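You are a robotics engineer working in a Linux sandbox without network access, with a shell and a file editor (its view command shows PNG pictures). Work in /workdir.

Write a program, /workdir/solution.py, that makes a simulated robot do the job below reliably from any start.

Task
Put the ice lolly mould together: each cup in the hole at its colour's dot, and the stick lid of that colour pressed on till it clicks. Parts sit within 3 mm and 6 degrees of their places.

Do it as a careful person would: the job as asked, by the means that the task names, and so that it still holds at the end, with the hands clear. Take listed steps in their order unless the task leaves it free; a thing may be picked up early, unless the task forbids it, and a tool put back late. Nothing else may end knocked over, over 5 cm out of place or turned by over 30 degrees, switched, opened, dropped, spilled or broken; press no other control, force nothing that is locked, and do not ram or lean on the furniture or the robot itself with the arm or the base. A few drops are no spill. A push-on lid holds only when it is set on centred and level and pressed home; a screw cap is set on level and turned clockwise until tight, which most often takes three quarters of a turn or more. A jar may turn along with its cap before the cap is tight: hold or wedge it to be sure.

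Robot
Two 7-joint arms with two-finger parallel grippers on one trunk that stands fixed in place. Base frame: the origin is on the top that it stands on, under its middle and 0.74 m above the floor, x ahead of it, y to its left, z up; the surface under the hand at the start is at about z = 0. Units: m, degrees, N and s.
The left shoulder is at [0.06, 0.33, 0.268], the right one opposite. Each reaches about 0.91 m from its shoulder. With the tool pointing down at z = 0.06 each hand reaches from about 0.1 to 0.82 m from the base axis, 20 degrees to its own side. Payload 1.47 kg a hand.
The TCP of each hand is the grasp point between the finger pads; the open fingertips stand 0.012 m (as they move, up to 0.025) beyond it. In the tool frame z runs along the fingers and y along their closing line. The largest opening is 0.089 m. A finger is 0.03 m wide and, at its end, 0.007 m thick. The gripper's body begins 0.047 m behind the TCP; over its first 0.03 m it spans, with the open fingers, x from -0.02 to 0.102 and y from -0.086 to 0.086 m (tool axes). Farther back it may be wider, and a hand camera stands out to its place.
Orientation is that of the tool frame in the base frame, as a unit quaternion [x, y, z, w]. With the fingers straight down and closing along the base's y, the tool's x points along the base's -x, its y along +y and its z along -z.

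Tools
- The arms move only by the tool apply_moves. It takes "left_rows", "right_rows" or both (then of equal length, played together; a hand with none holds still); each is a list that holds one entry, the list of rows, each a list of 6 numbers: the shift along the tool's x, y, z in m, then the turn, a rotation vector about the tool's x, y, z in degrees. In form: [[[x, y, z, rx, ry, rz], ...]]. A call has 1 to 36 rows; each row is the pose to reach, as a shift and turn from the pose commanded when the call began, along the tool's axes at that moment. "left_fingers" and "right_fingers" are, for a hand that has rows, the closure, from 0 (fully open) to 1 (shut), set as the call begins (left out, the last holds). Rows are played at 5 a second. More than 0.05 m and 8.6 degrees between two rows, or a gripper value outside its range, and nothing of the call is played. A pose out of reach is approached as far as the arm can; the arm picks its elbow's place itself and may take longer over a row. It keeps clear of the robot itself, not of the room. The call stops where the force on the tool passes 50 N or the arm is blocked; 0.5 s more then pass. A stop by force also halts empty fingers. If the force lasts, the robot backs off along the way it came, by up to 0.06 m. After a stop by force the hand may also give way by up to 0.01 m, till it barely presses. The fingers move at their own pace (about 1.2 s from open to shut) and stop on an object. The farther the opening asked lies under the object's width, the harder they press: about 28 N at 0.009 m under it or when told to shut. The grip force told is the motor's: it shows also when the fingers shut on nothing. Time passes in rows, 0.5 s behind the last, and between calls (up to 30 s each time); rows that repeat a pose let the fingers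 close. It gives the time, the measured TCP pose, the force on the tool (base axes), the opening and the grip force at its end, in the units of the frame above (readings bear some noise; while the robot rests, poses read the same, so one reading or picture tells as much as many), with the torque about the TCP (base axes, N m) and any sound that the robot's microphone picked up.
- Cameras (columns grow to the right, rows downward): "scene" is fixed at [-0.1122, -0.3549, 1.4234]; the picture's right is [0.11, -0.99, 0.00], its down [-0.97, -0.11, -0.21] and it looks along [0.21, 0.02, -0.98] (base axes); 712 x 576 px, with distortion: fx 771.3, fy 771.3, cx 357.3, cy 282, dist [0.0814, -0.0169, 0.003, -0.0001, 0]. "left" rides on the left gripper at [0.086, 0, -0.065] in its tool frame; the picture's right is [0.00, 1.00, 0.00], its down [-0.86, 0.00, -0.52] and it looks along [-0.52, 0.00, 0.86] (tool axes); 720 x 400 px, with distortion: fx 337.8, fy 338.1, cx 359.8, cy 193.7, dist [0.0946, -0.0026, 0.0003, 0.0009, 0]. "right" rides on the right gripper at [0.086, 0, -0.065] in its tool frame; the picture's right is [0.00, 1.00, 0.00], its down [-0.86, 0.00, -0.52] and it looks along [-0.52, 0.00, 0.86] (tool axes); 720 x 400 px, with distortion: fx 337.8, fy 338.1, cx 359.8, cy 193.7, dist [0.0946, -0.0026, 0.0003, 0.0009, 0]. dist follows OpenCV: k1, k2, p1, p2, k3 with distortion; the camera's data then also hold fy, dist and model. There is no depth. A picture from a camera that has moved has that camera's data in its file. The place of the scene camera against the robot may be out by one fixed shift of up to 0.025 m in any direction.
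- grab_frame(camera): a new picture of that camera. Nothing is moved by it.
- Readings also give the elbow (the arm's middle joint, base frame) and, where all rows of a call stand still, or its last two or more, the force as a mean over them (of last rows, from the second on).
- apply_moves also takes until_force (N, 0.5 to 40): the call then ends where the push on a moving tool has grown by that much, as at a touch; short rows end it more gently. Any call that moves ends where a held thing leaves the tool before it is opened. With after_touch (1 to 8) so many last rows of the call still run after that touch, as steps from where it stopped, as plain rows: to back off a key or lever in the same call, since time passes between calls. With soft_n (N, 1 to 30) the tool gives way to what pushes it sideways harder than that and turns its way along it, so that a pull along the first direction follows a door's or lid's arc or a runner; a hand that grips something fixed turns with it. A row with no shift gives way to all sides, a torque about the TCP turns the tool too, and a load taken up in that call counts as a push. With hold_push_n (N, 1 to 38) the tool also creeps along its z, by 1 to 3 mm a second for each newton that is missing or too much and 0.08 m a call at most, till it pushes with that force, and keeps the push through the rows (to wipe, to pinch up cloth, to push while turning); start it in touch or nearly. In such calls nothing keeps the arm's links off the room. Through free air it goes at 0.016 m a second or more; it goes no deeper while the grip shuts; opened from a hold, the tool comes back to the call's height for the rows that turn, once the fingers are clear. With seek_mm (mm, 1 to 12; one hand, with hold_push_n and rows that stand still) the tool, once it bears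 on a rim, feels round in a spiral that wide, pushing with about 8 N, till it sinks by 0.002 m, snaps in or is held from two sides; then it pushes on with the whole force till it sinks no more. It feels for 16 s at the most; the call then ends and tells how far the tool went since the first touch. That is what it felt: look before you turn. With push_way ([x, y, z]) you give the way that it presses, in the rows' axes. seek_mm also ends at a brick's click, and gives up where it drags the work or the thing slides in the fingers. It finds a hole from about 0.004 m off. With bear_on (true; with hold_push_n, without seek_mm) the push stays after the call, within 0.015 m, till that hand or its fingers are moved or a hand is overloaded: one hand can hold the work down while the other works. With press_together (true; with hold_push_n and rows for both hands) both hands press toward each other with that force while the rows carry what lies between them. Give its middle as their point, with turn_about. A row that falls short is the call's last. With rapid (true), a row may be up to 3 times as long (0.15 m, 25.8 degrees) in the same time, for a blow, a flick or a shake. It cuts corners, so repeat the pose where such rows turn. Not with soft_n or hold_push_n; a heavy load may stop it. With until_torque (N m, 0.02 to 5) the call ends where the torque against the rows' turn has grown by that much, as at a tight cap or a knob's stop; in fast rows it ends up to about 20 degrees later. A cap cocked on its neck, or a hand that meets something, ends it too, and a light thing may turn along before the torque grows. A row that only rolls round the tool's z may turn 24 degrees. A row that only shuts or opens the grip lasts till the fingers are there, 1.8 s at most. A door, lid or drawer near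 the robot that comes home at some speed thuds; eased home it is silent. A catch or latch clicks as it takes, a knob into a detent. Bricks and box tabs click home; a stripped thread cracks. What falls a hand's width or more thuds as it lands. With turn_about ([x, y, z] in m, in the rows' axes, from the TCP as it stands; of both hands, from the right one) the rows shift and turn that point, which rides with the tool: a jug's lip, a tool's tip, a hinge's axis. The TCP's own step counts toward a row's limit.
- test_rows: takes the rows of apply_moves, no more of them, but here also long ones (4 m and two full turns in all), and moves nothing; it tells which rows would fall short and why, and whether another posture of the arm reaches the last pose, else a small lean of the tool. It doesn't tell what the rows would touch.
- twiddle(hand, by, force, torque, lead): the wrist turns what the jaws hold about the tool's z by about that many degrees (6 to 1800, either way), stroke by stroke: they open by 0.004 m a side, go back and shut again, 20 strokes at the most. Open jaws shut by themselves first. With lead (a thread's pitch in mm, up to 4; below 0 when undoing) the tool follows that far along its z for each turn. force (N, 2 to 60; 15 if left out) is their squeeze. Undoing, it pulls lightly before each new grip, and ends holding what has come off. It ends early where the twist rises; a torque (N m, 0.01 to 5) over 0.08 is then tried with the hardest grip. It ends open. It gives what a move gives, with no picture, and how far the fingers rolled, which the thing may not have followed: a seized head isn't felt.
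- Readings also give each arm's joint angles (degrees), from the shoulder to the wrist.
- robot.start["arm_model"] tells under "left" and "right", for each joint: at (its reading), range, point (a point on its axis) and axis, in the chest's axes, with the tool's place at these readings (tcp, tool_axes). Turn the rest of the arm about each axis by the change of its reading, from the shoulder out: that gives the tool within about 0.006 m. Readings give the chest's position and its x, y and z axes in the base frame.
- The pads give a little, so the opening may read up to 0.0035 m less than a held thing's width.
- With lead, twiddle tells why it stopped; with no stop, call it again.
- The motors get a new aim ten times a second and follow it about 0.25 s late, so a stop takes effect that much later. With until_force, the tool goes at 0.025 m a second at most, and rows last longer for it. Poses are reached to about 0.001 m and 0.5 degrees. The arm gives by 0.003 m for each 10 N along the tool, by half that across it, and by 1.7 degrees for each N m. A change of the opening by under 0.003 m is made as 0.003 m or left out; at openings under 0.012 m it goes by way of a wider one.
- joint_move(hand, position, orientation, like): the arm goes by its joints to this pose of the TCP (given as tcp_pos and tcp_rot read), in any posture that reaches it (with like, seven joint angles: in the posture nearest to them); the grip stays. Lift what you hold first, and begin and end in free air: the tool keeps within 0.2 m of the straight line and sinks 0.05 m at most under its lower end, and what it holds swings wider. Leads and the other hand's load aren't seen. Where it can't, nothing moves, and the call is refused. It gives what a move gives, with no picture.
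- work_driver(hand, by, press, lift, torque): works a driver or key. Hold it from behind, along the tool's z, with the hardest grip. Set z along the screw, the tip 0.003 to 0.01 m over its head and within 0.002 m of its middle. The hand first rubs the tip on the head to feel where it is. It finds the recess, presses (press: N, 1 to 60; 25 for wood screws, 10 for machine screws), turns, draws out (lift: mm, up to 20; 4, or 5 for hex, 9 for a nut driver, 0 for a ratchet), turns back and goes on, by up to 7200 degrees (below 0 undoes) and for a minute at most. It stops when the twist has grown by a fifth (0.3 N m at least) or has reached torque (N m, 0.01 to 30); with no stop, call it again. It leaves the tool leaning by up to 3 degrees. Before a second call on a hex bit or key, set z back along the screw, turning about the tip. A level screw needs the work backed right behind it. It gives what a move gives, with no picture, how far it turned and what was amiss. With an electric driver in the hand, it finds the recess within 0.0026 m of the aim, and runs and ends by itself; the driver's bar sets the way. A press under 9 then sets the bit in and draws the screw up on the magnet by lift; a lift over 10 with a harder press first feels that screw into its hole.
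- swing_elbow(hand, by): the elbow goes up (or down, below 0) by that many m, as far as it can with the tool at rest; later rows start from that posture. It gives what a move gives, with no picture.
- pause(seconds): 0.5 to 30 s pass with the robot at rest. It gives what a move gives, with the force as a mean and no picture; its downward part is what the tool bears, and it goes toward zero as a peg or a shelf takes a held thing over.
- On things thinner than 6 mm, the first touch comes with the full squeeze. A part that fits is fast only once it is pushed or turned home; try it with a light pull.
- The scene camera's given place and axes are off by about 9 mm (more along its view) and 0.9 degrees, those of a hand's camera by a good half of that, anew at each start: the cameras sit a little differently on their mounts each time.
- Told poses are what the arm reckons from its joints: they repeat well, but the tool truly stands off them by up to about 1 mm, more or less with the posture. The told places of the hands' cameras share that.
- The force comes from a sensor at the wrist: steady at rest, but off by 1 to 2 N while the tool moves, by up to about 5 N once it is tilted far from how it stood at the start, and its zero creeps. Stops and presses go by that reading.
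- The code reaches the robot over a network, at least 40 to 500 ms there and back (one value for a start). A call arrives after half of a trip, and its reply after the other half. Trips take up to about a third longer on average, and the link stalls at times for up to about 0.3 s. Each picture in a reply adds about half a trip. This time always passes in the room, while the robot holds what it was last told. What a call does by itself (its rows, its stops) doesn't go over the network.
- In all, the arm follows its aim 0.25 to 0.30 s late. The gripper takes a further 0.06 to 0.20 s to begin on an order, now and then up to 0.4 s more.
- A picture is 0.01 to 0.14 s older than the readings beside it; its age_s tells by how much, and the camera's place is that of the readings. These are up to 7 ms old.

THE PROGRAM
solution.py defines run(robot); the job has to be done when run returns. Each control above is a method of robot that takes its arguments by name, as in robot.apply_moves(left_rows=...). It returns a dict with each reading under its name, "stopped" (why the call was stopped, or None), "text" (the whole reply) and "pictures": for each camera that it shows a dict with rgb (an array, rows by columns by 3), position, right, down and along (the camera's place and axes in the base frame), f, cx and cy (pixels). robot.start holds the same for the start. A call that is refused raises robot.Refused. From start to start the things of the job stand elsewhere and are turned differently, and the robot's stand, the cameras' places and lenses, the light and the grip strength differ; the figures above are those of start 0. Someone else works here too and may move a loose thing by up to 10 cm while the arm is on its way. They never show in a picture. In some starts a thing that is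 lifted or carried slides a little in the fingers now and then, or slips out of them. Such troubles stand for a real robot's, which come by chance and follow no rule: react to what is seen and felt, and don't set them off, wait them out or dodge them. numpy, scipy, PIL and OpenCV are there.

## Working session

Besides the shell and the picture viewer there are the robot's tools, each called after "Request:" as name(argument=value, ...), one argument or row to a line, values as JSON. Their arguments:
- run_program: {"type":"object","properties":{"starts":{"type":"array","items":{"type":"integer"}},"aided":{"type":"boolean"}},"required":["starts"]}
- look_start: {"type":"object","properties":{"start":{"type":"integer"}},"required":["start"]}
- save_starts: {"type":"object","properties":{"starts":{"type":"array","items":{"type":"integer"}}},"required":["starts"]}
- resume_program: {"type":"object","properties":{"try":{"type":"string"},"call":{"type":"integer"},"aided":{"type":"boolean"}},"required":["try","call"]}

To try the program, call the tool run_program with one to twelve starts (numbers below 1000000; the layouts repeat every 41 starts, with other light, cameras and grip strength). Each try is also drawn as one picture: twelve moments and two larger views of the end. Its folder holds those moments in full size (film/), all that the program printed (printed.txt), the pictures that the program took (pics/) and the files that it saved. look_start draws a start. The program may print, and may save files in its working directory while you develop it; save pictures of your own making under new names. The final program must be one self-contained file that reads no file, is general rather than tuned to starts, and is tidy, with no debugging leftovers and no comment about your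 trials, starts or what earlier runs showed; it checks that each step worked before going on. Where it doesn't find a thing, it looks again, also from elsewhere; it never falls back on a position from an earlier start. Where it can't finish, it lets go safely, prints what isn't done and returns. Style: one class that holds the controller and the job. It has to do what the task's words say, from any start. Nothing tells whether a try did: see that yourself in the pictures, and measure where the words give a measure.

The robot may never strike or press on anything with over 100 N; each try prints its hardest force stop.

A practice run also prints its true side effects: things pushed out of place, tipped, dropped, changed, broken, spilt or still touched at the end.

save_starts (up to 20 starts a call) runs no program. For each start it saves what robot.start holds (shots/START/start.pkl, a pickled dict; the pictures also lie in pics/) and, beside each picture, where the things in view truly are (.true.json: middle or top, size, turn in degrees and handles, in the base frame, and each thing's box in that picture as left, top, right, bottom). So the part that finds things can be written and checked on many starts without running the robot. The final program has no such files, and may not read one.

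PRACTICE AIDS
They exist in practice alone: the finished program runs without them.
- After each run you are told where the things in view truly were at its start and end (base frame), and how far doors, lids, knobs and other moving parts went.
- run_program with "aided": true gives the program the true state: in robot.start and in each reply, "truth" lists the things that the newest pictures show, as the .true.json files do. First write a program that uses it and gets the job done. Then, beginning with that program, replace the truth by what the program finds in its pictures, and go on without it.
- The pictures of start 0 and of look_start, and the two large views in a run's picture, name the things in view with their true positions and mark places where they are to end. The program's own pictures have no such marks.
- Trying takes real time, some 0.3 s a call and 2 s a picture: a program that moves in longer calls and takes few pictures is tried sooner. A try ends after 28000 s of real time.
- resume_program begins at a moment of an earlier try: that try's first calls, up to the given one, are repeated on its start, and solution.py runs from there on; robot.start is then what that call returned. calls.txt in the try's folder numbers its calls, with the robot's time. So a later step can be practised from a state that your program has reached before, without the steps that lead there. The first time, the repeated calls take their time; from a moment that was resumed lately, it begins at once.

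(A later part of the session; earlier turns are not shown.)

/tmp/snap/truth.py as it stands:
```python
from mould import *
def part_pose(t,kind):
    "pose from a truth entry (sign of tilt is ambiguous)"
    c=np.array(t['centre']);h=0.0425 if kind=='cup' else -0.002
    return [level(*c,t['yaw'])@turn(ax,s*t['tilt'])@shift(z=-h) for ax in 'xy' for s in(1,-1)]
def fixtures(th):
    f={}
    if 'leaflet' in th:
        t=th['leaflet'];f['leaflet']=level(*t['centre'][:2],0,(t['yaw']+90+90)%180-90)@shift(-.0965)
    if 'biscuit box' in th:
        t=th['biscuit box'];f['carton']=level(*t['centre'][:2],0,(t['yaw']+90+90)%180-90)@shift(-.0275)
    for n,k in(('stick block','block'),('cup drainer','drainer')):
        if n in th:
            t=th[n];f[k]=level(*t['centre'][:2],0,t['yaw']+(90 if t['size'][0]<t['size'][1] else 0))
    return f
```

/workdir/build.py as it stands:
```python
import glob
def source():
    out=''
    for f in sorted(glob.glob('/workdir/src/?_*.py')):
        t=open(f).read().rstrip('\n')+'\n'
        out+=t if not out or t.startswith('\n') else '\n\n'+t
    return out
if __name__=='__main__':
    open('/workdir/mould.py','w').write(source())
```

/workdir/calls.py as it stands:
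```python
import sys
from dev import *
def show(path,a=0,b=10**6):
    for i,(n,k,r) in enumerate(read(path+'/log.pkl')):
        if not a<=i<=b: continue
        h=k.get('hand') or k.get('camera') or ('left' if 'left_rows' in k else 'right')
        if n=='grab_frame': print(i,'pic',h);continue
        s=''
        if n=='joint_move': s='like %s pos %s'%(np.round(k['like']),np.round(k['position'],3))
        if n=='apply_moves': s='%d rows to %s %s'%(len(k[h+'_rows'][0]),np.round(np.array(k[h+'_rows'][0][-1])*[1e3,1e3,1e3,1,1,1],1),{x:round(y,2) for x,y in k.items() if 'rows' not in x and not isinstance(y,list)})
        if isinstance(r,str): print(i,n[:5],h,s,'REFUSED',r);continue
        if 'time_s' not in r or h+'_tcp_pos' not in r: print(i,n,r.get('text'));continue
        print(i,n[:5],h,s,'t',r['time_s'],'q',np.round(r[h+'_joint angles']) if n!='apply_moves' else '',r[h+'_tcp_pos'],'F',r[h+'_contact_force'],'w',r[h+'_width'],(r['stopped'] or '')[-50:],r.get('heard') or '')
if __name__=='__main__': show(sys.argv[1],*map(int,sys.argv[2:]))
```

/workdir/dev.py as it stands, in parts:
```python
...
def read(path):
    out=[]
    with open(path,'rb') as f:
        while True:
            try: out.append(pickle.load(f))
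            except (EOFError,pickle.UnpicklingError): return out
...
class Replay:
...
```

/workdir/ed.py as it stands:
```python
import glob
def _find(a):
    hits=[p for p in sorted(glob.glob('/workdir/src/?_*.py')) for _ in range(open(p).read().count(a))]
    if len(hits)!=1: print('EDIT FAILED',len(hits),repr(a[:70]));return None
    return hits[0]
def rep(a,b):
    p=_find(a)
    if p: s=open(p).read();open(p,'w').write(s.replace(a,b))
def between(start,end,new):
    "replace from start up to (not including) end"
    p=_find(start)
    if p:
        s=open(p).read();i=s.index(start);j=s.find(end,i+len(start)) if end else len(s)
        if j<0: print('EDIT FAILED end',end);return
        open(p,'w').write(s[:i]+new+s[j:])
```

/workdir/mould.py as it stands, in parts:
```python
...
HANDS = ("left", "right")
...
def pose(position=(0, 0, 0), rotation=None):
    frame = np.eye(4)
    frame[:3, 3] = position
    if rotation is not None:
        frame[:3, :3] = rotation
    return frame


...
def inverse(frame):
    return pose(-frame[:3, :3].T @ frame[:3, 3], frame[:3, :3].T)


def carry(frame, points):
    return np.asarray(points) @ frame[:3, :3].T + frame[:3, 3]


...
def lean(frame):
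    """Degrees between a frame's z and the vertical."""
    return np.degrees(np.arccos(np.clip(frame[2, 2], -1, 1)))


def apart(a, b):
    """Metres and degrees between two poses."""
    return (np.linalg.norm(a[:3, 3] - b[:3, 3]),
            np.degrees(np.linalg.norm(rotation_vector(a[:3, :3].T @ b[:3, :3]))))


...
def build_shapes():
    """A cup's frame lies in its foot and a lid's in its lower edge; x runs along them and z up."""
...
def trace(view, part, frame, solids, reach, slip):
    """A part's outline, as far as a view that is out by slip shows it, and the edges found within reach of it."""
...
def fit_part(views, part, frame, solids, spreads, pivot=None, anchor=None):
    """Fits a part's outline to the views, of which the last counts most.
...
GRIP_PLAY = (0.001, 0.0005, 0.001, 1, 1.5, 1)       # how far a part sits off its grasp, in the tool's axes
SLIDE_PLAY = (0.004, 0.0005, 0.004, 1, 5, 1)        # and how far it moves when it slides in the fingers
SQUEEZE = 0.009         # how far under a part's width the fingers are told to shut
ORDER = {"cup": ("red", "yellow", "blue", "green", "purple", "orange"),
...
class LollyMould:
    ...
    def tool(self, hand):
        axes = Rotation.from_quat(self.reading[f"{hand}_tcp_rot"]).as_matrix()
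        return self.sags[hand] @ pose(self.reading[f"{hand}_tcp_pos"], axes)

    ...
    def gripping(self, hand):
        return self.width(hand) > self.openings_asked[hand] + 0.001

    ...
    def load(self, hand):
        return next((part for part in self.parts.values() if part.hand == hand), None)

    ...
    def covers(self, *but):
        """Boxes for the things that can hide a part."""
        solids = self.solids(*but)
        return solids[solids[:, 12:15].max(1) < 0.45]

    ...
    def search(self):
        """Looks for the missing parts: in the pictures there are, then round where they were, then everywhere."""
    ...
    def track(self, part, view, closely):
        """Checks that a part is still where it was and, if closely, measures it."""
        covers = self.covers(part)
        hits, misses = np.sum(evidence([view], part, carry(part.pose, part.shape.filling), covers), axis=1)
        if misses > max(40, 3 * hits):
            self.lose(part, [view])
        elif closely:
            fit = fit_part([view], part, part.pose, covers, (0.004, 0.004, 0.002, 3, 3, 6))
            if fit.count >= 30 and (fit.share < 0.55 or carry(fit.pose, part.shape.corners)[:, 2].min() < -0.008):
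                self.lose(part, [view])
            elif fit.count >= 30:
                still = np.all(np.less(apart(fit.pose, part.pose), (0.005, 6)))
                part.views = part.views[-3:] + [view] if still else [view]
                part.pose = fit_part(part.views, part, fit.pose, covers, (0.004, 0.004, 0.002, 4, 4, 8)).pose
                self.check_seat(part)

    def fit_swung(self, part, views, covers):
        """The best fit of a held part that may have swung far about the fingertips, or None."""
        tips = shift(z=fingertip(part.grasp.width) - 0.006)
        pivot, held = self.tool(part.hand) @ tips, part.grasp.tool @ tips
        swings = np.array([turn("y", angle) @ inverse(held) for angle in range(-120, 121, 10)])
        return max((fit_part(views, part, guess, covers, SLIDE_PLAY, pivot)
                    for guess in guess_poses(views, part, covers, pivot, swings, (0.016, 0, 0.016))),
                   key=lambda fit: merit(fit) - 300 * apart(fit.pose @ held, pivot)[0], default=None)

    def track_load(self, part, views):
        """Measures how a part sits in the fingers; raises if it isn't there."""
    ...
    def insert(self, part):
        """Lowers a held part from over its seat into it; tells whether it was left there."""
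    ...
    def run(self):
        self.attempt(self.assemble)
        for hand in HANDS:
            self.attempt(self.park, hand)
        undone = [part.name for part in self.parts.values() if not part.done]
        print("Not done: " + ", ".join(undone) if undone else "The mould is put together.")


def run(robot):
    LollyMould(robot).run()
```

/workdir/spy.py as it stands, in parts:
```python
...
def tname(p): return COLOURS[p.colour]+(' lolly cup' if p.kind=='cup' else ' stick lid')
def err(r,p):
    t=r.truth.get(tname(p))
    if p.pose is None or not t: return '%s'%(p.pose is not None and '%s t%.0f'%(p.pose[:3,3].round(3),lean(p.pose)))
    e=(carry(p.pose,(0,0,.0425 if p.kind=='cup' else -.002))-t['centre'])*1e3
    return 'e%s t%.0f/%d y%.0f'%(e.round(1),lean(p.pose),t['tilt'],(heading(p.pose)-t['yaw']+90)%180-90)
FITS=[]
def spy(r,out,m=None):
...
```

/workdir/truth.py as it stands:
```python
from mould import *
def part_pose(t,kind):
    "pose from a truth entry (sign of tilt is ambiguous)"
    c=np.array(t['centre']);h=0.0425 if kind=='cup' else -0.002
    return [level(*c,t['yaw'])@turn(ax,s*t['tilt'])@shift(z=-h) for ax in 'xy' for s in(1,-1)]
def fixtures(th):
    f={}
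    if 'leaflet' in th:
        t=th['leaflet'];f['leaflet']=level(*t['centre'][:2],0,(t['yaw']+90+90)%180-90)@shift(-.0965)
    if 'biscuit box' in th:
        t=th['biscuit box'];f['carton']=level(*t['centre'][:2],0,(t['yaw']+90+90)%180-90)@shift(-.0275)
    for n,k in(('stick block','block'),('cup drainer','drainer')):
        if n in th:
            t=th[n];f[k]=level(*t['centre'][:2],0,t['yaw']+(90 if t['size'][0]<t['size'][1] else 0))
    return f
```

View /workdir/pics/m2.png

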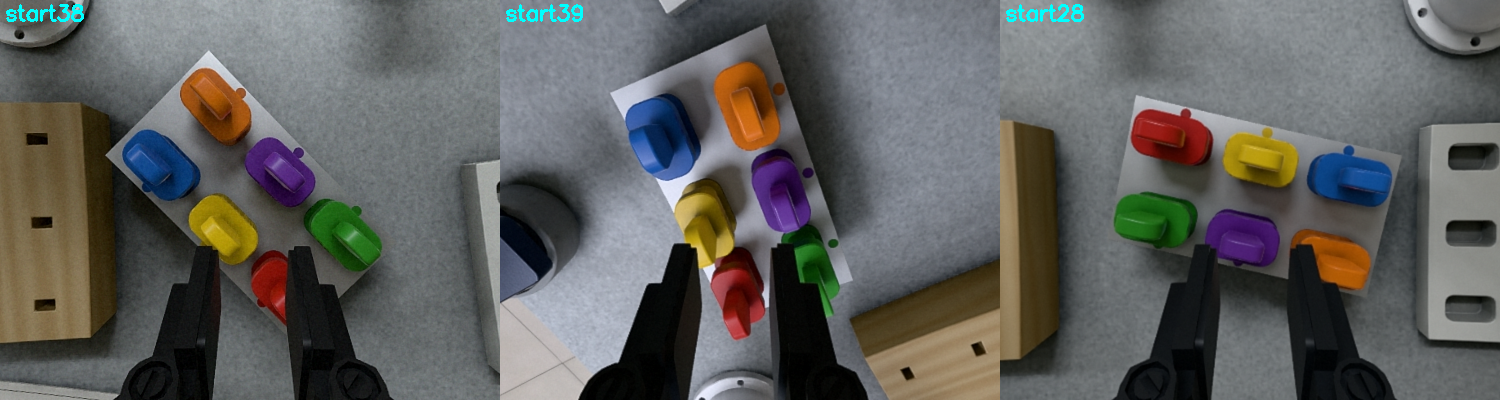

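View /workdir/pics/m.png

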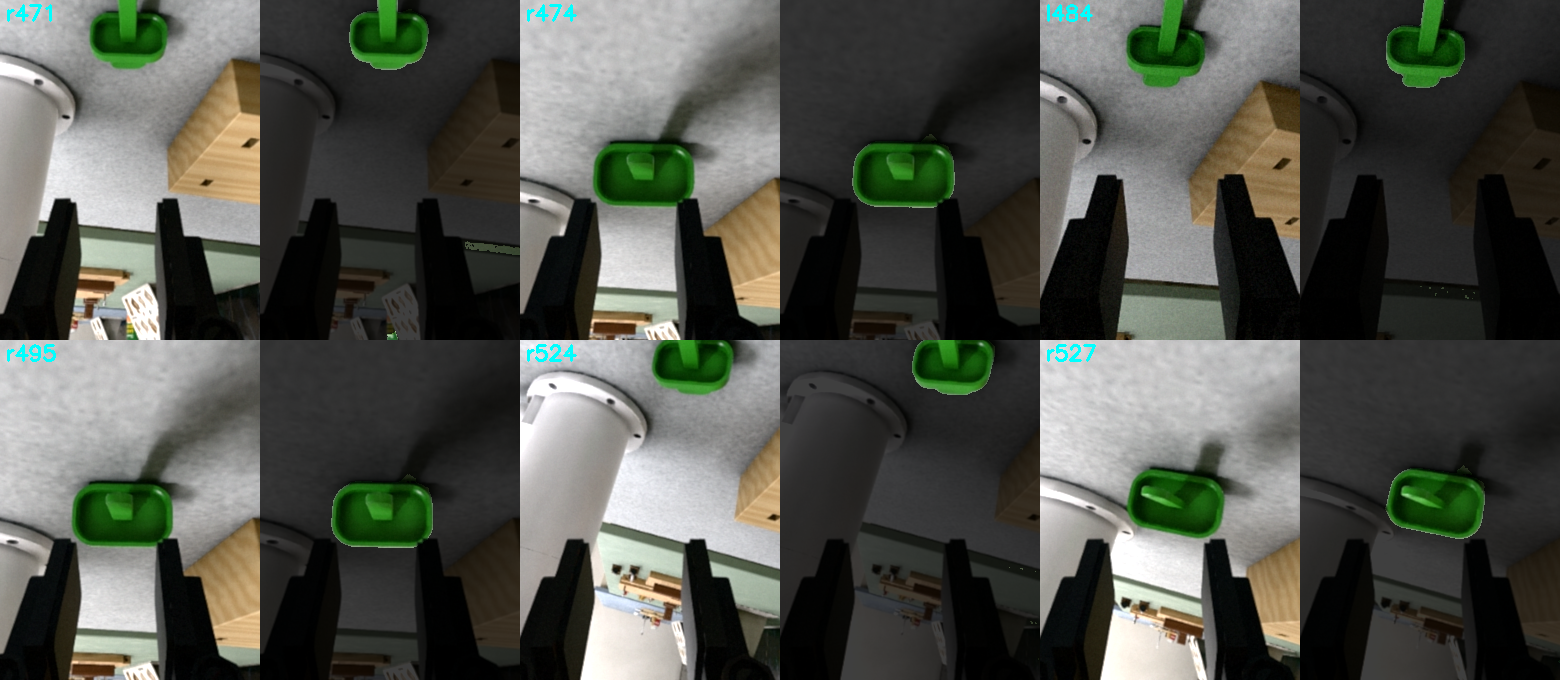

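```bash
cd /workdir && cat > /tmp/e4.py <<'EOF'
from ed import *
rep('''                still = np.all(np.less(apart(fit.pose, part.pose), (0.005, 6)))
''','''                kept = fit_part([view], part, part.pose, covers, (0.001, 0.001, 0.001, 0.5, 0.5, 0.5))
                fit = kept if kept.share > fit.share - 0.1 else fit
                still = np.all(np.less(apart(fit.pose, part.pose), (0.005, 6)))
''')
EOF
PYTHONPATH=. python /tmp/e4.py && python build.py && python calls.py runs/025_start29 420 423 | cut -c1-220; cat > /tmp/r2.py <<'EOF'
import sys,os
os.environ['OMP_NUM_THREADS']='1';os.environ['OPENBLAS_NUM_THREADS']='1'
sys.path.insert(0,'/workdir')
from spy import *
r=Replay('runs/025_start37/log.pkl');r.log=r.log[:475]
m=spy(r,sys.stdout)
f=m.track
def w(p,view,closely):
    f(p,view,closely)
    if closely and r.n>460: m.log('track',p.name,err(r,p),len(p.views),['%.2f'%x.share for x in FITS[-3:]])
m.track=w
try: m.run()
except End as e: print(e)
EOF
timeout 570 python /tmp/r2.py > /tmp/r2.txt 2>&1; tail -8 /tmp/r2.txt | cut -c1-160
```

```text
420 pic right
421 apply right 10 rows to [-0.3  0.3 45.5 -0.2  0.   0.4] {'until_force': 4} t 783.2 q  [0.2996, -0.1467, 0.072] F [0.1, 0.4, 0.4] w 0.0173 es on the row's line, as far along as the tool got 
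422 apply right 2 rows to [0. 0. 0. 0. 0. 0.] {'right_fingers': 0.81} t 784.3 q  [0.2998, -0.1467, 0.0721] F [0.3, -0.1, 0.1] w 0.0173  
423 apply right 3 rows to [ -0.   -0.  -21.7   0.    0.    0. ] {} t 785.7 q  [0.3013, -0.1459, 0.0941] F [0.1, 0.1, 0.2] w 0.0173  
 248  497   hand_over blue lid
 255  509    track_load blue lid SLID n112 0.96 off [-1.4 -0.2] ry-1 e[ 0.2 -0.3  0.7] t92/92 y0
 257  513    track_load blue lid SLID n195 0.97 off [-1.6  0.2] ry-1 e[0.5 0.1 0.8] t92/92 y1
 259  518    take left blue lid handle w0.0119 e[0.2 0.1 0.9] t92/92 y0
 265  529    track_load blue lid SLID n59 0.77 off [-0.7  1.7] ry-0 e[ 1.1 -0.8  0.9] t92/92 y1
 269  538    track_load blue lid SLID n54 0.76 off [5.4 3.7] ry-13 e[1.1 0.3 2.9] t13/2 y0
 269  538   look_at_seat blue lid stand [ 0.8 -0.6] cup n84 0.94 e[ 1.6  0.4 -0.5] t0/0 y0
diverged at 270: joint_move for apply_moves
```

```bash
cd /workdir && grep -E '^ 2(6[5-9]|7[0-9]|8[0-5]) ' runs/025_start37/trace.txt | cut -c1-150; sed -i 's/^m=spy(r,sys.stdout)/m=spy(r,sys.stdout)\nff=mould.fit_part\nmould.fit_part=lambda *a,**k: Record(share=-1) if r.n<=460 and len(a)>4 and tuple(a[4])==(0.001, 0.001, 0.001, 0.5, 0.5, 0.5) else ff(*a,**k)/' /tmp/r2.py; timeout 570 python /tmp/r2.py > /tmp/r2.txt 2>&1; tail -8 /tmp/r2.txt | cut -c1-160
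```

```text
 265  529    track_load blue lid SLID n59 0.77 off [-0.7  1.7] ry-0 e[ 1.1 -0.8  0.9] t92/92 y1
 269  538    track_load blue lid SLID n47 0.77 off [0.4 5.9] ry-6 e[ 1.2  0.1 -0.2] t6/2 y-0
 269  538   look_at_seat blue lid stand [ 0.8 -0.6] cup n84 0.94 e[ 1.6  0.4 -0.5] t0/0 y0
 269  538   insert blue lid
 270  543    lower blue lid 0.065 0.015 -> 0.0644 
 271  543     track_load blue lid SLID n37 0.79 off [1.  5.3] ry-6 e[1.2 0.3 0.1] t1/4 y1
 271  543    look_at_seat blue lid stand [ 1.4 -0.1] cup n38 0.88 e[ 1.4  0.7 -0.5] t0/0 y0
 272  547    lower blue lid 0.015 0.005 -> 0.0156 
 273  549    lower blue lid -0.008 0.003 -> 0.0031 STOP
 281  560    press blue lid clicks 1 F[-0. -0.  2.] e[ 0.8  1.8 -1.5] t0/1 y0
 284  563    let_go blue lid True e[ 1.4 -0.3  0. ] t0/0 y0
 284  563  work_on yellow lid
 284  563   plan_pick yellow lid right handle @7 o0.030 c0.7 e[ 2.   0.2 -0.7] t7/6 y-1
 284  563   plan_pick yellow lid right handle @7 o0.030 c0.7 e[ 2.   0.2 -0.7] t7/6 y-1
 463  885    let_go purple lid True e[ 1.8 -0.1 -0. ] t0/0 y1
 463  885  work_on green lid
 463  885   plan_pick green lid right stick @27 o0.028 c3.0 e[ 0.6  0.1 -0.6] t108/108 y0
 463  885   plan_pick green lid right stick @27 o0.028 c3.0 e[ 0.6  0.1 -0.6] t108/108 y0
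 471  900   track green lid e[-0.   0.9 -0.1] t108/108 y-0 4 ['0.91', '0.89', '0.94']
 471  900   plan_pick green lid right stick @27 o0.028 c2.2 e[-0.   0.9 -0.1] t108/108 y-0
 474  908   track green lid e[-0.2  1.4 -0.2] t108/108 y-0 4 ['0.88', '0.88', '0.93']
end of log
```

```bash
cd /workdir && cat > tilts.py <<'EOF'
import glob,re,sys,numpy as np
rows=[]
for f in sorted(sum((glob.glob('runs/%s*/trace.txt'%p) for p in sys.argv[1:]),[])):
    L=open(f).read().split('\n')
    for i,l in enumerate(L):
        if re.search(r'lower \w+ (lid|cup) 0.065',l):
            m=re.search(r'track_load (\w+ \w+) (\w+) n(\d+) ([\d.]+).*e\[(.*)\] t(\d+)/(\d+) y(-?\d+)',L[i+1])
            if m: rows.append((f[5:-10],l.split()[0],m[1],m[2],int(m[3]),float(m[4]),np.array(m[5].split(),float),int(m[6]),int(m[7]),int(m[8])))
for kind in ('cup','lid'):
    R=[r for r in rows if kind in r[2] and r[8]<90]
    d=np.array([abs(r[7]-r[8]) for r in R]);e=np.array([np.hypot(*r[6][:2]) for r in R]);t=np.array([r[8] for r in R])
    print(kind,len(R),'tilt err',np.percentile(d,[50,90,99,100]),'true tilt',np.percentile(t,[50,90,99,100]),'xy',np.percentile(e,[50,90,99,100]).round(1))
    for r in R:
        if abs(r[7]-r[8])>3 or r[8]>3: print('  ',r)
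EOF
python tilts.py 020 023 024 025
```

```text
cup 150 tilt err [0. 1. 1. 1.] true tilt [0. 1. 2. 4.] xy [0.7 1.5 2.1 2.2]
   ('023_start25', '200', 'purple cup', 'SLID', 66, 0.86, array([-2. ,  0.8, -1.1]), 4, 4, -1)
lid 150 tilt err [ 1.    5.    8.51 10.  ] true tilt [ 1.  2.  9. 10.] xy [0.9 1.6 2.2 2.3]
   ('020_start14', '355', 'red lid', 'SLID', 44, 0.76, array([-1.1, -0.1,  1.5]), 3, 7, 0)
   ('020_start14', '438', 'purple lid', 'SLID', 47, 0.75, array([-1.2,  1. , -0.6]), 5, 1, 1)
   ('020_start2', '269', 'yellow lid', 'SLID', 38, 0.86, array([-1.4,  0.4,  1.5]), 8, 1, 0)
   ('020_start32', '284', 'yellow lid', 'SLID', 39, 0.84, array([-0.3,  0.2,  0. ]), 7, 1, 0)
   ('020_start5', '462', 'orange lid', 'SLID', 47, 0.77, array([-0.9, -0.7,  1.3]), 7, 1, 0)
   ('020_start5', '511', 'purple lid', 'SLID', 47, 0.79, array([ 1. , -0. ,  0.9]), 6, 1, 1)
   ('020_start5', '563', 'green lid', 'SLID', 48, 0.66, array([-1.2,  0. ,  0.5]), 5, 1, 1)
   ('023_start15', '232', 'blue lid', 'same', 36, 0.76, array([-0.8,  1. , -0.6]), 0, 6, -1)
   ('023_start22', '365', 'orange lid', 'SLID', 51, 0.77, array([-0.2, -0.7,  0.7]), 6, 1, 0)
   ('023_start22', '387', 'orange lid', 'same', 46, 0.76, array([ 0.3, -0.2,  1.1]), 1, 7, 1)
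   ('023_start23', '417', 'purple lid', 'SLID', 37, 0.83, array([-2. ,  1.2, -0.5]), 5, 1, 1)
   ('024_start28', '318', 'blue lid', 'SLID', 51, 0.7, array([-0.7, -1.8,  0.4]), 8, 1, -1)
   ('024_start29', '542', 'red lid', 'SLID', 40, 0.78, array([-1.2, -0.4,  1.1]), 0, 9, -1)
   ('024_start30', '482', 'green lid', 'SLID', 48, 0.66, array([-1. ,  0.2,  0.8]), 6, 1, 0)
   ('024_start33', '446', 'purple lid', 'SLID', 43, 0.88, array([1.3, 0.3, 0. ]), 9, 1, 0)
   ('024_start33', '452', 'purple lid', 'same', 50, 0.76, array([ 1.7, -0.5, -0.1]), 1, 9, -1)
   ('024_start33', '524', 'purple lid', 'SLID', 48, 0.7, array([ 0.3, -0.3, -0.2]), 5, 0, -1)
   ('024_start34', '455', 'green lid', 'SLID', 51, 0.77, array([-1.3,  0.6, -0.9]), 6, 1, 0)
   ('024_start35', '410', 'purple lid', 'SLID', 50, 0.73, array([1.1, 0.5, 0.1]), 5, 1, 0)
   ('025_start29', '455', 'orange lid', 'SLID', 42, 0.7, array([0.7, 0.9, 1.1]), 9, 1, 0)
   ('025_start29', '461', 'orange lid', 'same', 42, 0.72, array([1. , 0.4, 1.5]), 0, 10, 0)
   ('025_start29', '622', 'green lid', 'SLID', 46, 0.67, array([-1.2, -0.6,  0.9]), 2, 5, 0)
   ('025_start36', '436', 'purple lid', 'SLID', 40, 0.87, array([ 0. ,  0.8, -0.1]), 5, 0, 0)
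   ('025_start36', '502', 'green lid', 'SLID', 38, 0.79, array([-0.3,  0.3, -0.6]), 4, 0, 0)
   ('025_start37', '270', 'blue lid', 'SLID', 37, 0.79, array([1.2, 0.3, 0.1]), 1, 4, 1)
   ('025_start37', '348', 'red lid', 'SLID', 46, 0.75, array([ 0.1,  0.4, -0.8]), 5, 1, -1)
   ('025_start38', '340', 'red lid', 'SLID', 47, 0.75, array([-1. , -0.1,  0.6]), 6, 1, -1)
   ('025_start38', '409', 'purple lid', 'SLID', 40, 0.71, array([-1. , -1.3, -0.5]), 4, 0, -1)
   ('025_start40', '350', 'orange lid', 'SLID', 49, 0.7, array([-0.6, -0.7, -0.5]), 5, 1, 1)
```

```bash
cd /workdir && cat slips.py truth.py offview.py; python - <<'EOF'
from dev import *
L=read('runs/025_start37/log.pkl')
print([t for t in L[271][2]['truth'] if 'blue stick' in t['name']])
EOF
```

```text
"in-hand truth over time"
import sys
from dev import *
from truth import *
for d in sys.argv[1:]:
    L=read('runs/%s/log.pkl'%d);last={};rd=None
    for i,(n,k,r) in enumerate(L):
        if isinstance(r,str):continue
        if 'left_tcp_pos' in r: rd=r
        for t in r.get('truth') or []:
            if 'lid' in t['name'] or 'lolly cup' in t['name']:
                for h in HANDS:
                    T=pose(rd[h+'_tcp_pos'],Rotation.from_quat(rd[h+'_tcp_rot']).as_matrix())
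                    p=carry(inverse(T),t['centre'])*1e3
                    if np.linalg.norm(p)<50 and rd[h+'_grasp_force']>10:
                        key=(h,t['name']);w=rd[h+'_width']
                        if key not in last or np.linalg.norm(last[key]-p)>1.5:
                            print(d[-7:],i,n[:5],h[0],t['name'][:3],t['name'][-3:],p.round(1),'w%.4f'%w,'F%.0f'%rd[h+'_grasp_force'],'tilt',t['tilt'],'*' if key in last else '');last[key]=p
                    else: last.pop((h,t['name']),None) if rd[h+'_grasp_force']<10 else 0
from mould import *
def part_pose(t,kind):
    "pose from a truth entry (sign of tilt is ambiguous)"
    c=np.array(t['centre']);h=0.0425 if kind=='cup' else -0.002
    return [level(*c,t['yaw'])@turn(ax,s*t['tilt'])@shift(z=-h) for ax in 'xy' for s in(1,-1)]
def fixtures(th):
    f={}
    if 'leaflet' in th:
        t=th['leaflet'];f['leaflet']=level(*t['centre'][:2],0,(t['yaw']+90+90)%180-90)@shift(-.0965)
    if 'biscuit box' in th:
        t=th['biscuit box'];f['carton']=level(*t['centre'][:2],0,(t['yaw']+90+90)%180-90)@shift(-.0275)
    for n,k in(('stick block','block'),('cup drainer','drainer')):
        if n in th:
            t=th[n];f[k]=level(*t['centre'][:2],0,t['yaw']+(90 if t['size'][0]<t['size'][1] else 0))
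    return f
import os
os.environ['OMP_NUM_THREADS']='1';os.environ['OPENBLAS_NUM_THREADS']='1'
from dev import *
from truth import *
cv2.setNumThreads(1)
class Feed:
    def grab_frame(s,camera): return s.next
def views(path):
    log=read(path+'/log.pkl');f=Feed();f.start=log[0][2];m=LollyMould(f);th={};V=[]
    for i,(n,k,r) in enumerate(log):
        if isinstance(r,str):continue
        for t in r.get('truth') or []: th[t['name']]=t
        if n=='grab_frame': f.next=unpack(r);V.append(m.snap(k['camera']));V[-1].n=i
        elif 'left_tcp_pos' in r: m.note({'stopped':None,**r})
    m.views=V
    return m,V,th
def calibrated(path):
    m,V,th=views(path);t=th['lolly stand'];m.stand=level(*t['centre'][:2],0,t['yaw']);out=[]
    for h in HANDS:
        W=[v for v in V if v.hand==h]
        if 1: ok=m.fit_mount(h,W);out.append('%s %s n%d rms%.2f mount %s %s stand %s'%(h[0],ok,len(m.fit.fun)//2-4,m.fit.fun.std(),(m.fit.x[:3]*1e3).round(1),np.degrees(m.fit.x[3:6]).round(2),(1e3*(np.r_[m.stand[:2,3]-t['centre'][:2],m.fit.x[8]])).round(1)))
    return m,V,th,out
def crop(v,part,T,c=None,half=.075,size=220,S=None):
    c=carry(T,part.shape.middle) if c is None else np.array(c);px=project(v,c);r=half*v.focal[0]/np.linalg.norm(c-v.camera[:3,3]);k=size/2/r
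    if (np.abs(px-v.middle)>v.middle+r/2).any(): return None
    M=np.array([[k,0,size/2-k*px[0]],[0,k,size/2-k*px[1]]]);im=cv2.warpAffine(np.clip(v.image*1.3,0,255).astype(np.uint8),M,(size,size),flags=cv2.INTER_CUBIC)
    lab=cv2.warpAffine((v.labels==part.colour).astype(np.uint8),M,(size,size),flags=cv2.INTER_NEAREST)
    im2=im.copy();im2[lab==0]//=3
    if T is not None:
        e=trace(v,part,T,S if S is not None else np.zeros((0,16)),.003,np.zeros(2))
        if e:
            for p,g in zip(e.pixels,e.close): cv2.circle(im,tuple(np.rint(M@(*p,1)).astype(int).tolist()),1,(255,255,255) if g else (0,255,255),-1)
    cv2.putText(im,'%s%d'%(v.hand[0],getattr(v,'n',0)),(3,14),0,.5,(255,255,0),1)
    return np.vstack([im,im2])[...,::-1]
[{'name': 'blue stick lid', 'centre': [0.373, -0.019, 0.152], 'size': [0.054, 0.034, 0.092], 'yaw': -9.0, 'tilt': 4, 'foot_top_z': [0.104, 0.2]}]
```

```bash
cd /workdir && cat > rot.py <<'EOF'
"real slides in the fingers: change of the centre in the tool frame, and the least turn that explains the tilts"
import sys,glob
from dev import *
from truth import *
n_ep=0
for d in sorted(sum((glob.glob('runs/%s*'%p) for p in sys.argv[1:]),[])):
    if not os.path.exists(d+'/log.pkl'): continue
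    L=read(d+'/log.pkl');ep={};rd=None;eps=[]
    for i,(n,k,r) in enumerate(L):
        if isinstance(r,str):continue
        if 'left_tcp_pos' in r: rd=r
        for h in HANDS:
            if rd[h+'_grasp_force']<10:
                for key in [q for q in ep if q[0]==h]: eps.append((key,ep.pop(key)))
        for t in r.get('truth') or []:
            if 'lid' in t['name'] or 'lolly cup' in t['name']:
                for h in HANDS:
                    T=pose(rd[h+'_tcp_pos'],Rotation.from_quat(rd[h+'_tcp_rot']).as_matrix())
                    p=carry(inverse(T),t['centre'])*1e3
                    if np.linalg.norm(p)<60 and rd[h+'_grasp_force']>10 and abs(p[1])<6 and (t['centre'][2]>0.12 or (h,t['name']) not in ep):
                        ep.setdefault((h,t['name']),[]).append((i,p,T[2,:3],t['tilt'],rd[h+'_width']))
    for (h,name),e in eps:
        if len(e)<3: continue
        n_ep+=1
        P=np.array([x[1] for x in e]);U=np.array([x[2] for x in e]);tl=np.array([x[3] for x in e])
        a=np.radians(np.arange(0,360,.5));A=np.c_[np.sin(a),0*a,np.cos(a)]
        err=np.abs(np.degrees(np.arccos(np.clip(A@U.T,-1,1)))-tl);best=err.max(1).min()
        mv=np.linalg.norm((P-P[0])[:,[0,2]],axis=1).max()
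        if mv>2.2 or best>1.8: print(d[5:],e[0][0],h[0],name[:3],name[-3:],'w%.0f'%(e[-1][4]*1e3),'move',(P[-1]-P[0])[[0,2]].round(1),'turn>=%.1f'%(2*best))
print(n_ep)
EOF
python rot.py 018 020 022 023 024 025 | tail -60
```

```text
018_start2 130 r blu cup w26 move [1.8 1.4] turn>=1.3
018_start2 387 r pur lid w12 move [0.9 2.4] turn>=1.5
018_start20 209 r pur cup w25 move [ 1.  -3.5] turn>=0.4
018_start20 263 r pur cup w26 move [-0.6  0.1] turn>=4.5
018_start20 285 r ora cup w26 move [-1.  -2.6] turn>=2.3
018_start20 308 r blu lid w11 move [ 0.9 18.8] turn>=44.2
018_start20 423 r yel lid w12 move [-0.   5.5] turn>=1.6
018_start31 290 r red lid w12 move [-0.6  1.4] turn>=1.3
020_start18 176 l pur cup w26 move [ 1.  -4.2] turn>=1.3
020_start18 238 r ora cup w26 move [-1.5  0.1] turn>=3.6
020_start18 365 r yel lid w12 move [0.1 2.3] turn>=1.2
020_start2 76 l red cup w25 move [ 1.  -2.5] turn>=0.9
020_start2 197 r ora cup w25 move [ 2.2 -1.5] turn>=0.9
020_start2 221 r blu lid w12 move [-0.7  6.3] turn>=1.4
020_start2 406 r gre lid w4 move [-0.5  3.5] turn>=3.8
020_start20 140 r yel cup w25 move [-2.  -4.5] turn>=1.3
020_start20 366 r yel lid w12 move [-0.1  3.7] turn>=1.3
020_start32 443 r gre lid w12 move [1.4 1.4] turn>=1.2
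022_start13 223 r ora cup w25 move [-0.2 -2.9] turn>=0.6
022_start19 271 r blu lid w12 move [ 0.6 -4. ] turn>=1.3
022_start21 240 l blu lid w12 move [2.3 0.2] turn>=1.8
022_start21 324 l yel lid w12 move [ 3.8 -0. ] turn>=0.9
023_start23 104 r yel cup w26 move [ 1.1 -3.5] turn>=1.9
023_start23 131 l blu cup w25 move [-1.1 -4.3] turn>=1.0
023_start24 247 l blu lid w12 move [5.2 4.3] turn>=0.7
023_start24 335 r red lid w12 move [2.3 3.6] turn>=0.7
023_start25 193 l pur cup w25 move [-1.8 -4. ] turn>=3.9
023_start25 298 r blu lid w12 move [-6.1  8.7] turn>=3.3
023_start25 360 l yel lid w12 move [0.6 0.1] turn>=1.1
023_start25 445 l ora lid w53 move [-2.1  0.1] turn>=0.9
023_start26 143 l blu cup w25 move [-0.4 -1.8] turn>=1.1
023_start26 182 r gre cup w22 move [ 4.5 -0.6] turn>=1.1
023_start26 223 l pur cup w25 move [ 0.6 -1.7] turn>=1.0
023_start26 290 l blu lid w12 move [0.8 4.9] turn>=1.5
023_start26 364 l yel lid w12 move [-1.3  3.3] turn>=1.1
023_start26 409 l red lid w12 move [7.4 4.4] turn>=1.2
024_start29 76 r red cup w43 move [-3.1  1.8] turn>=73.9
024_start29 204 l yel cup w25 move [-1.2 -4.4] turn>=1.3
024_start29 277 l pur cup w25 move [ 1.3 -3.1] turn>=0.5
024_start29 394 l red cup w42 move [1. 4.] turn>=0.9
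024_start29 451 l blu lid w12 move [4.6 4.4] turn>=0.6
024_start33 147 l blu cup w25 move [ 1.8 -2.8] turn>=0.9
024_start33 472 l pur lid w12 move [ 1.3 -1.8] turn>=1.0
024_start33 513 l pur lid w12 move [-2.4  6.1] turn>=1.6
025_start29 136 l yel cup w25 move [-1.1 -3.1] turn>=1.2
025_start29 164 l blu cup w26 move [-1.1 -1.2] turn>=0.9
025_start29 186 l gre cup w25 move [-0.3 -2.1] turn>=1.0
025_start29 481 l ora lid w12 move [-1.8  3.6] turn>=1.6
025_start36 133 r blu cup w25 move [-0.5 -3.4] turn>=2.3
025_start36 180 r pur cup w25 move [-0.6 -2.9] turn>=2.4
025_start36 226 r blu lid w11 move [-1.9  1.7] turn>=3.3
025_start36 430 r pur lid w12 move [-2.  11.3] turn>=0.7
025_start37 259 l blu lid w12 move [-2.7  4.7] turn>=3.4
025_start37 438 l pur lid w12 move [0.4 4.6] turn>=1.0
576
```

```bash
cd /workdir && cat > dumploads.py <<'EOF'
"dumps the inputs of track_load from a replay"
import sys,os,copy
os.environ['OMP_NUM_THREADS']='1';os.environ['OPENBLAS_NUM_THREADS']='1'
from spy import *
cv2.setNumThreads(1)
r=Replay('runs/%s/log.pkl'%sys.argv[1])
m=spy(r,open('/dev/null','w'))
ff=mould.fit_part
mould.fit_part=lambda *a,**k: Record(share=-1) if len(a)>4 and tuple(a[4])==(0.001, 0.001, 0.001, 0.5, 0.5, 0.5) else ff(*a,**k)
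out=[];f=m.track_load;ft=m.take
def take(h,p,g):
    ft(h,p,g);out.append(dict(take=True,key=(p.kind,p.colour),taken=p.taken.copy(),hand=h))
def small(v):
    d=dict(vars(v));d['image']=cv2.imencode('.png',np.clip(v.image*128,0,65535).astype(np.uint16))[1];d['labels']=cv2.imencode('.png',(v.labels+2).astype(np.uint8))[1];d['dots']=[];return d
def w(p,views):
    if m.gripping(p.hand):
        out.append(dict(take=False,n=r.n,key=(p.kind,p.colour),hand=p.hand,views=[small(v) for v in views],covers=m.covers(p),tool=m.tool(p.hand),grasp=dict(tool=p.grasp.tool,width=p.grasp.width,site=p.grasp.site),truth=r.truth.get(tname(p))))
    f(p,views)
m.track_load=w;m.take=take
try: m.run()
except End as e: print(e)
pickle.dump(out,open('/tmp/loads_%s.pkl'%sys.argv[1],'wb'));print(sys.argv[1],len(out),r.n)
EOF
ls runs | grep 025_ | timeout 575 xargs -P2 -n1 python dumploads.py 2>&1 | tail -20
```

```text
The mould is put together.
025_start36 68 534
the purple cup has slipped out of the hand
the right hand missed the orange lid
The mould is put together.
025_start29 90 659
the green lid is no longer where it was
the green lid is no longer where it was
the green lid is no longer where it was
The mould is put together.
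025_start37 71 600
The mould is put together.
025_start38 56 463
The mould is put together.
025_start40 60 461
The mould is put together.
025_start39 64 493
```

```bash
cd /workdir && cat > evalloads.py <<'EOF'
import sys,os,glob
os.environ['OMP_NUM_THREADS']='1';os.environ['OPENBLAS_NUM_THREADS']='1'
from dev import *
from truth import *
import mould
cv2.setNumThreads(1)
S=build_shapes()
def big(d):
    d=dict(d);d['image']=cv2.imdecode(d['image'],-1).astype(np.float32)/128;d['labels']=(cv2.imdecode(d['labels'],-1).astype(np.int8)-2);return Record(**d)
class M(LollyMould):
    def __init__(s): pass
    def gripping(s,h): return True
    def tool(s,h): return s.e['tool']
    def covers(s,*a): return s.e['covers']
def run(cls,label):
    m=cls();rows=[]
    for f in sorted(glob.glob('/tmp/loads_*.pkl')):
        for e in pickle.load(open(f,'rb')):
            if e['take']:
                p=Record(kind=e['key'][0],colour=e['key'][1],shape=S[e['key'][0]],hand=e['hand'],taken=e['taken'],grip=e['taken'],name='');continue
            m.e=e;p.grasp=Record(**e['grasp']);p.pose=e['tool']@p.grip;m.track_load(p,[big(v) for v in e['views']]);t=e['truth']
            d=(carry(p.pose,(0,0,.0425 if p.kind=='cup' else -.002))-t['centre'])*1e3
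            rows.append((p.kind,len(e['views'])>1,t['tilt'],abs(lean(p.pose)-t['tilt']),np.hypot(*d[:2]),abs(d[2]),f[-6:-4],e['n']))
    for kind in ('cup','lid'):
        for name,sel in (('upright',lambda r:not r[1] and r[2]<12),('other',lambda r:not r[1] and r[2]>=12),('multi',lambda r:r[1])):
            R=np.array([r[3:6] for r in rows if r[0]==kind and sel(r)])
            if len(R): print(label,kind,name,len(R),'tilt',np.percentile(R[:,0],[50,90,100]).round(1),'xy',np.percentile(R[:,1],[50,90,100]).round(1),'z',np.percentile(R[:,2],[50,90,100]).round(1))
    return rows
if __name__=='__main__':
    if len(sys.argv)>1: mould.SLIDE_PLAY=eval(sys.argv[1])
    run(M,'')
EOF
(python evalloads.py > /tmp/a.txt 2>&1 &  python evalloads.py '(0.005,0.0005,0.005,1,1.5,1)' > /tmp/b.txt 2>&1; wait); cat /tmp/a.txt; echo; cat /tmp/b.txt
```

```text
 cup upright 105 tilt [0.3 0.7 1. ] xy [0.7 1.6 2.1] z [0.4 0.8 1.6]
 cup other 6 tilt [0.4 4.7 8.2] xy [1.  2.  2.8] z [0.6 2.8 4.9]
 cup multi 6 tilt [0.3 1.1 1.1] xy [0.5 0.8 0.9] z [0.3 0.4 0.4]
 lid upright 92 tilt [ 0.7  5.1 12.7] xy [0.9 1.5 2.8] z [1.2 2.3 3.8]
 lid other 48 tilt [0.6 1.  2.8] xy [0.8 3.1 4.4] z [0.5 1.3 3.3]
 lid multi 50 tilt [0.3 0.8 1.6] xy [0.8 1.3 1.9] z [0.6 0.9 2.3]

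 cup upright 105 tilt [0.3 0.7 1. ] xy [0.7 1.6 2.1] z [0.4 0.8 1.6]
 cup other 6 tilt [0.6 2.3 3.5] xy [1.  2.1 2.8] z [0.5 1.7 2.7]
 cup multi 6 tilt [0.3 1.  1.1] xy [0.5 0.8 0.9] z [0.3 0.4 0.4]
 lid upright 92 tilt [0.6 1.3 3.7] xy [0.8 1.4 2.3] z [1.4 2.1 5.5]
 lid other 48 tilt [0.5 1.  2.2] xy [0.8 3.1 4.4] z [0.5 1.3 3.1]
 lid multi 50 tilt [0.3 0.8 1.6] xy [0.8 1.3 2. ] z [0.6 0.9 2.3]
```

```bash
cd /workdir && sed -i "s/^    run(M,'')/    rows=run(M,'')\n    for r in rows:\n        if r[2]<12 and (r[3]>2.5 or r[5]>2.5): print(r[0],r[1],np.round(r[2:6],1),r[6:])/" evalloads.py; (python evalloads.py '(0.005,0.0005,0.005,1,2,1)' > /tmp/a.txt 2>&1 &  python evalloads.py '(0.004,0.0005,0.008,1,1.2,1)' > /tmp/b.txt 2>&1; wait); cat /tmp/a.txt; echo; cat /tmp/b.txt
```

```text
 cup upright 105 tilt [0.3 0.7 1. ] xy [0.7 1.6 2.1] z [0.4 0.8 1.6]
 cup other 6 tilt [0.5 2.8 4.5] xy [1.  2.1 2.8] z [0.6 1.9 3.1]
 cup multi 6 tilt [0.3 1.1 1.1] xy [0.5 0.8 0.9] z [0.3 0.4 0.4]
 lid upright 92 tilt [0.6 1.4 4.5] xy [0.8 1.4 2.3] z [1.3 2.1 2.8]
 lid other 48 tilt [0.5 1.  2.5] xy [0.8 3.1 4.5] z [0.5 1.3 3.2]
 lid multi 50 tilt [0.3 0.8 1.6] xy [0.8 1.3 1.9] z [0.6 0.9 2.2]
lid False [11.   3.4  1.   0.6] ('29', 499)
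lid False [1.  0.6 0.6 2.5] ('29', 565)
lid False [0.  4.5 0.9 2.7] ('36', 463)
lid False [1.  0.6 1.6 2.5] ('38', 256)
lid False [7.  0.8 0.5 2.8] ('38', 335)
lid False [0.  0.7 1.4 2.6] ('39', 435)

 cup upright 105 tilt [0.3 0.7 1. ] xy [0.7 1.6 2.1] z [0.4 0.8 1.6]
 cup other 6 tilt [0.7 1.9 2.8] xy [1.  2.2 2.9] z [0.5 1.4 2.2]
 cup multi 6 tilt [0.3 1.1 1.1] xy [0.6 0.8 0.9] z [0.3 0.4 0.4]
 lid upright 92 tilt [0.6 1.4 3.1] xy [0.8 1.5 2.2] z [1.4 2.1 2.7]
 lid other 48 tilt [0.5 1.  2. ] xy [0.8 2.9 4.4] z [0.5 1.3 3. ]
 lid multi 50 tilt [0.3 0.7 1.6] xy [0.8 1.3 2.1] z [0.6 0.9 2.3]
lid False [0.  3.1 1.1 2.6] ('36', 463)
lid False [1.  0.7 1.6 2.5] ('38', 256)
lid False [7.  0.8 0.5 2.7] ('38', 335)
lid False [0.  0.8 1.4 2.6] ('39', 435)
```

```bash
cd /workdir && cat > /tmp/e5.py <<'EOF'
from ed import *
rep('''SLIDE_PLAY = (0.004, 0.0005, 0.004, 1, 5, 1)        # and how far it moves when it slides in the fingers
''','''SLIDE_PLAY = (0.004, 0.0005, 0.008, 1, 1.5, 1)      # how far it moves when it slides in the fingers
SWING_PLAY = (0.004, 0.0005, 0.004, 1, 6, 1)        # and how far it lies off a guess when it has swung
''')
rep('''covers, SLIDE_PLAY, pivot)''','''covers, SWING_PLAY, pivot)''')
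EOF
PYTHONPATH=. python /tmp/e5.py && python build.py && python evalloads.py; awk 'length>120' mould.py; python -m pyflakes mould.py 2>&1 | head; cat src/a_geometry.py
```

```text
 cup upright 105 tilt [0.3 0.7 1. ] xy [0.7 1.6 2.1] z [0.4 0.8 1.6]
 cup other 6 tilt [0.6 2.  3. ] xy [1.  2.2 2.8] z [0.5 1.5 2.2]
 cup multi 6 tilt [0.3 1.  1.1] xy [0.5 0.8 0.9] z [0.3 0.4 0.4]
 lid upright 92 tilt [0.6 1.1 5.9] xy [0.8 1.5 2.2] z [1.4 2.1 2.7]
 lid other 48 tilt [0.5 1.  2.2] xy [0.9 3.  4.4] z [0.5 1.3 3.1]
 lid multi 50 tilt [0.3 0.8 1.6] xy [0.8 1.3 2. ] z [0.6 0.9 2.3]
lid False [10.   3.9  0.7  1.4] ('29', 460)
lid False [10.   3.6  0.5  0.5] ('29', 462)
lid False [11.   5.9  1.2  0.1] ('29', 499)
lid False [1.  0.7 0.7 2.6] ('29', 565)
lid False [0.  3.7 0.9 2.6] ('36', 463)
lid False [1.  0.6 1.6 2.5] ('38', 256)
lid False [7.  0.9 0.5 2.7] ('38', 335)
lid False [0.  0.7 1.3 2.5] ('39', 435)
python3.13: No module named pyflakes
"""Puts the ice lolly mould together with two arms.

The hand cameras are calibrated on the stand's dots, and every cup and lid is found by fitting its
outline to the pictures. A part that lies on its side is passed from hand to hand to bring it upright.
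All moves are checked beforehand against a model of the arms and of what stands on the table.
"""
from itertools import combinations, islice, permutations, product
from types import SimpleNamespace as Record

import cv2
import numpy as np
from scipy.optimize import least_squares, linear_sum_assignment
from scipy.sparse.csgraph import dijkstra
from scipy.spatial.transform import Rotation

HANDS = ("left", "right")
OTHER = {"left": "right", "right": "left"}
COLOURS = ("red", "yellow", "blue", "green", "purple", "orange")
WOOD = len(COLOURS)
UP = np.array([0.0, 0.0, 1.0])


# ---------------------------------------------------------------- poses

def pose(position=(0, 0, 0), rotation=None):
    frame = np.eye(4)
    frame[:3, 3] = position
    if rotation is not None:
        frame[:3, :3] = rotation
    return frame


def shift(x=0.0, y=0.0, z=0.0):
    return pose((x, y, z))


def turn(axis, degrees):
    i = "xyz".index(axis)
    j, k = (i + 1) % 3, (i + 2) % 3
    frame = np.eye(4)
    frame[j, j] = frame[k, k] = np.cos(np.radians(degrees))
    frame[k, j] = np.sin(np.radians(degrees))
    frame[j, k] = -frame[k, j]
    return frame


def level(x, y, z, yaw):
    return shift(x, y, z) @ turn("z", yaw)


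def nudge(step):
    """The pose of a shift and a rotation vector in radians."""
    return pose(step[:3], cv2.Rodrigues(np.array(step[3:6], float))[0])


def inverse(frame):
    return pose(-frame[:3, :3].T @ frame[:3, 3], frame[:3, :3].T)


def carry(frame, points):
    return np.asarray(points) @ frame[:3, :3].T + frame[:3, 3]


def rotation_vector(rotation):
    return cv2.Rodrigues(np.ascontiguousarray(rotation))[0].ravel()


def heading(frame):
    return np.degrees(np.arctan2(frame[1, 0], frame[0, 0]))


def lean(frame):
    """Degrees between a frame's z and the vertical."""
    return np.degrees(np.arccos(np.clip(frame[2, 2], -1, 1)))


def apart(a, b):
    """Metres and degrees between two poses."""
    return (np.linalg.norm(a[:3, 3] - b[:3, 3]),
            np.degrees(np.linalg.norm(rotation_vector(a[:3, :3].T @ b[:3, :3]))))


def twin(frame, like):
    """Cups and lids look the same after half a turn: the one of the two poses that is nearer to like."""
    return frame if np.trace(frame[:3, :2].T @ like[:3, :2]) >= 0 else frame @ turn("z", 180)


def between(a, b, share):
    step = inverse(a) @ b
    return a @ nudge(share * np.r_[step[:3, 3], rotation_vector(step[:3, :3])])


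def rounded(half_a, half_b, radius):
    """The outline of a rectangle with round corners."""
    points = []
    for k, (sa, sb) in enumerate(((1, 1), (-1, 1), (-1, -1), (1, -1))):
        angles = np.radians(90 * k + np.linspace(0, 90, 5))
        points.append(np.c_[sa * (half_a - radius) + radius * np.cos(angles),
                            sb * (half_b - radius) + radius * np.sin(angles)])
    return np.vstack(points)


def loft(*rings):
    """The corners of a convex solid through level rings (z, half x, half y, corner radius)."""
    return np.vstack([np.c_[rounded(*ring[1:]), np.full(20, ring[0])] for ring in rings])


def blade(low, high, half_x, half_y, radius):
    """The corners of a flat upright tab with round corners."""
    x, z = rounded(half_x, (high - low) / 2, radius).T
    return np.vstack([np.c_[x, np.full(20, y), z + (high + low) / 2] for y in (-half_y, half_y)])
```

```bash
cd /workdir && cat > unused.py <<'EOF'
import ast,re,collections
s=open('mould.py').read();t=ast.parse(s)
loads=collections.Counter(n.id for n in ast.walk(t) if isinstance(n,ast.Name) and isinstance(n.ctx,ast.Load))
attrs=collections.Counter(n.attr for n in ast.walk(t) if isinstance(n,ast.Attribute) and isinstance(n.ctx,ast.Load))
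for n in ast.walk(t):
    if isinstance(n,ast.FunctionDef):
        if not loads[n.name] and not attrs[n.name]: print('def',n.name)
        L={x.id for x in ast.walk(n) if isinstance(x,ast.Name) and isinstance(x.ctx,ast.Load)}
        for x in ast.walk(n):
            if isinstance(x,ast.Name) and isinstance(x.ctx,ast.Store) and x.id not in L and x.id!='_': print('local',n.name,x.id)
            if isinstance(x,ast.arg) and x.arg not in L and x.arg!='self': print('arg',n.name,x.arg)
    if isinstance(n,ast.alias) and not loads[n.asname or n.name]: print('import',n.name)
    if isinstance(n,ast.Call) and getattr(n.func,'id','')=='Record':
        for k in n.keywords:
            if k.arg and not attrs[k.arg]: print('field',k.arg)
    if isinstance(n,ast.Attribute) and isinstance(n.ctx,ast.Store) and not attrs[n.attr]: print('attr',n.attr)
for n in t.body:
    if isinstance(n,ast.Assign) and not loads[n.targets[0].id]: print('const',n.targets[0].id)
EOF
python unused.py; wc -l mould.py
```

```text
def heading
def __init__
field tools
field pitch
2001 mould.py
```

```bash
cd /workdir && grep -n 'heading\|\.tools\|tools=tools\|\.pitch\|\.yaw\|yaw=aims' src/*.py | cut -c1-170; grep -n 'heading' *.py | grep -v '^mould' | cut -c1-100
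```

```text
src/a_geometry.py:68:def heading(frame):
src/b_models.py:245:# mix of colour channels in which it stands out, and the least score for that. Then come the ranges of x and heading,
src/c_vision.py:199:    """How well a fixture's face stands out at each of these places (x, y, heading), in each view."""
src/c_vision.py:227:    turns = [np.c_[grid, np.full(len(grid), yaw)] for yaw in range(fixture.yaw[0], fixture.yaw[1] + 1, 6)]
src/d_control.py:93:        return Record(links=links, radii=arm.radii, order=arm.links, tools=tools,
src/e_sight.py:55:        return [Record(posture=postures[k, 0], tool=tools[number], yaw=aims[number][1], pitch=aims[number][2],
shape0.py:42:        print(o['T'][:3,3]*1000,heading(o['T']),lean(o['T']),'low',min(carry(o['T'],c)[
shape0.py:58:            T=level(*o['T'][:3,3],heading(o['T']))@turn('x',sg);P,uv,N=outline(o['views
spy.py:10:    return 'e%s t%.0f/%d y%.0f'%(e.round(1),lean(p.pose),t['tilt'],(heading(p.pose)-t['yaw
```

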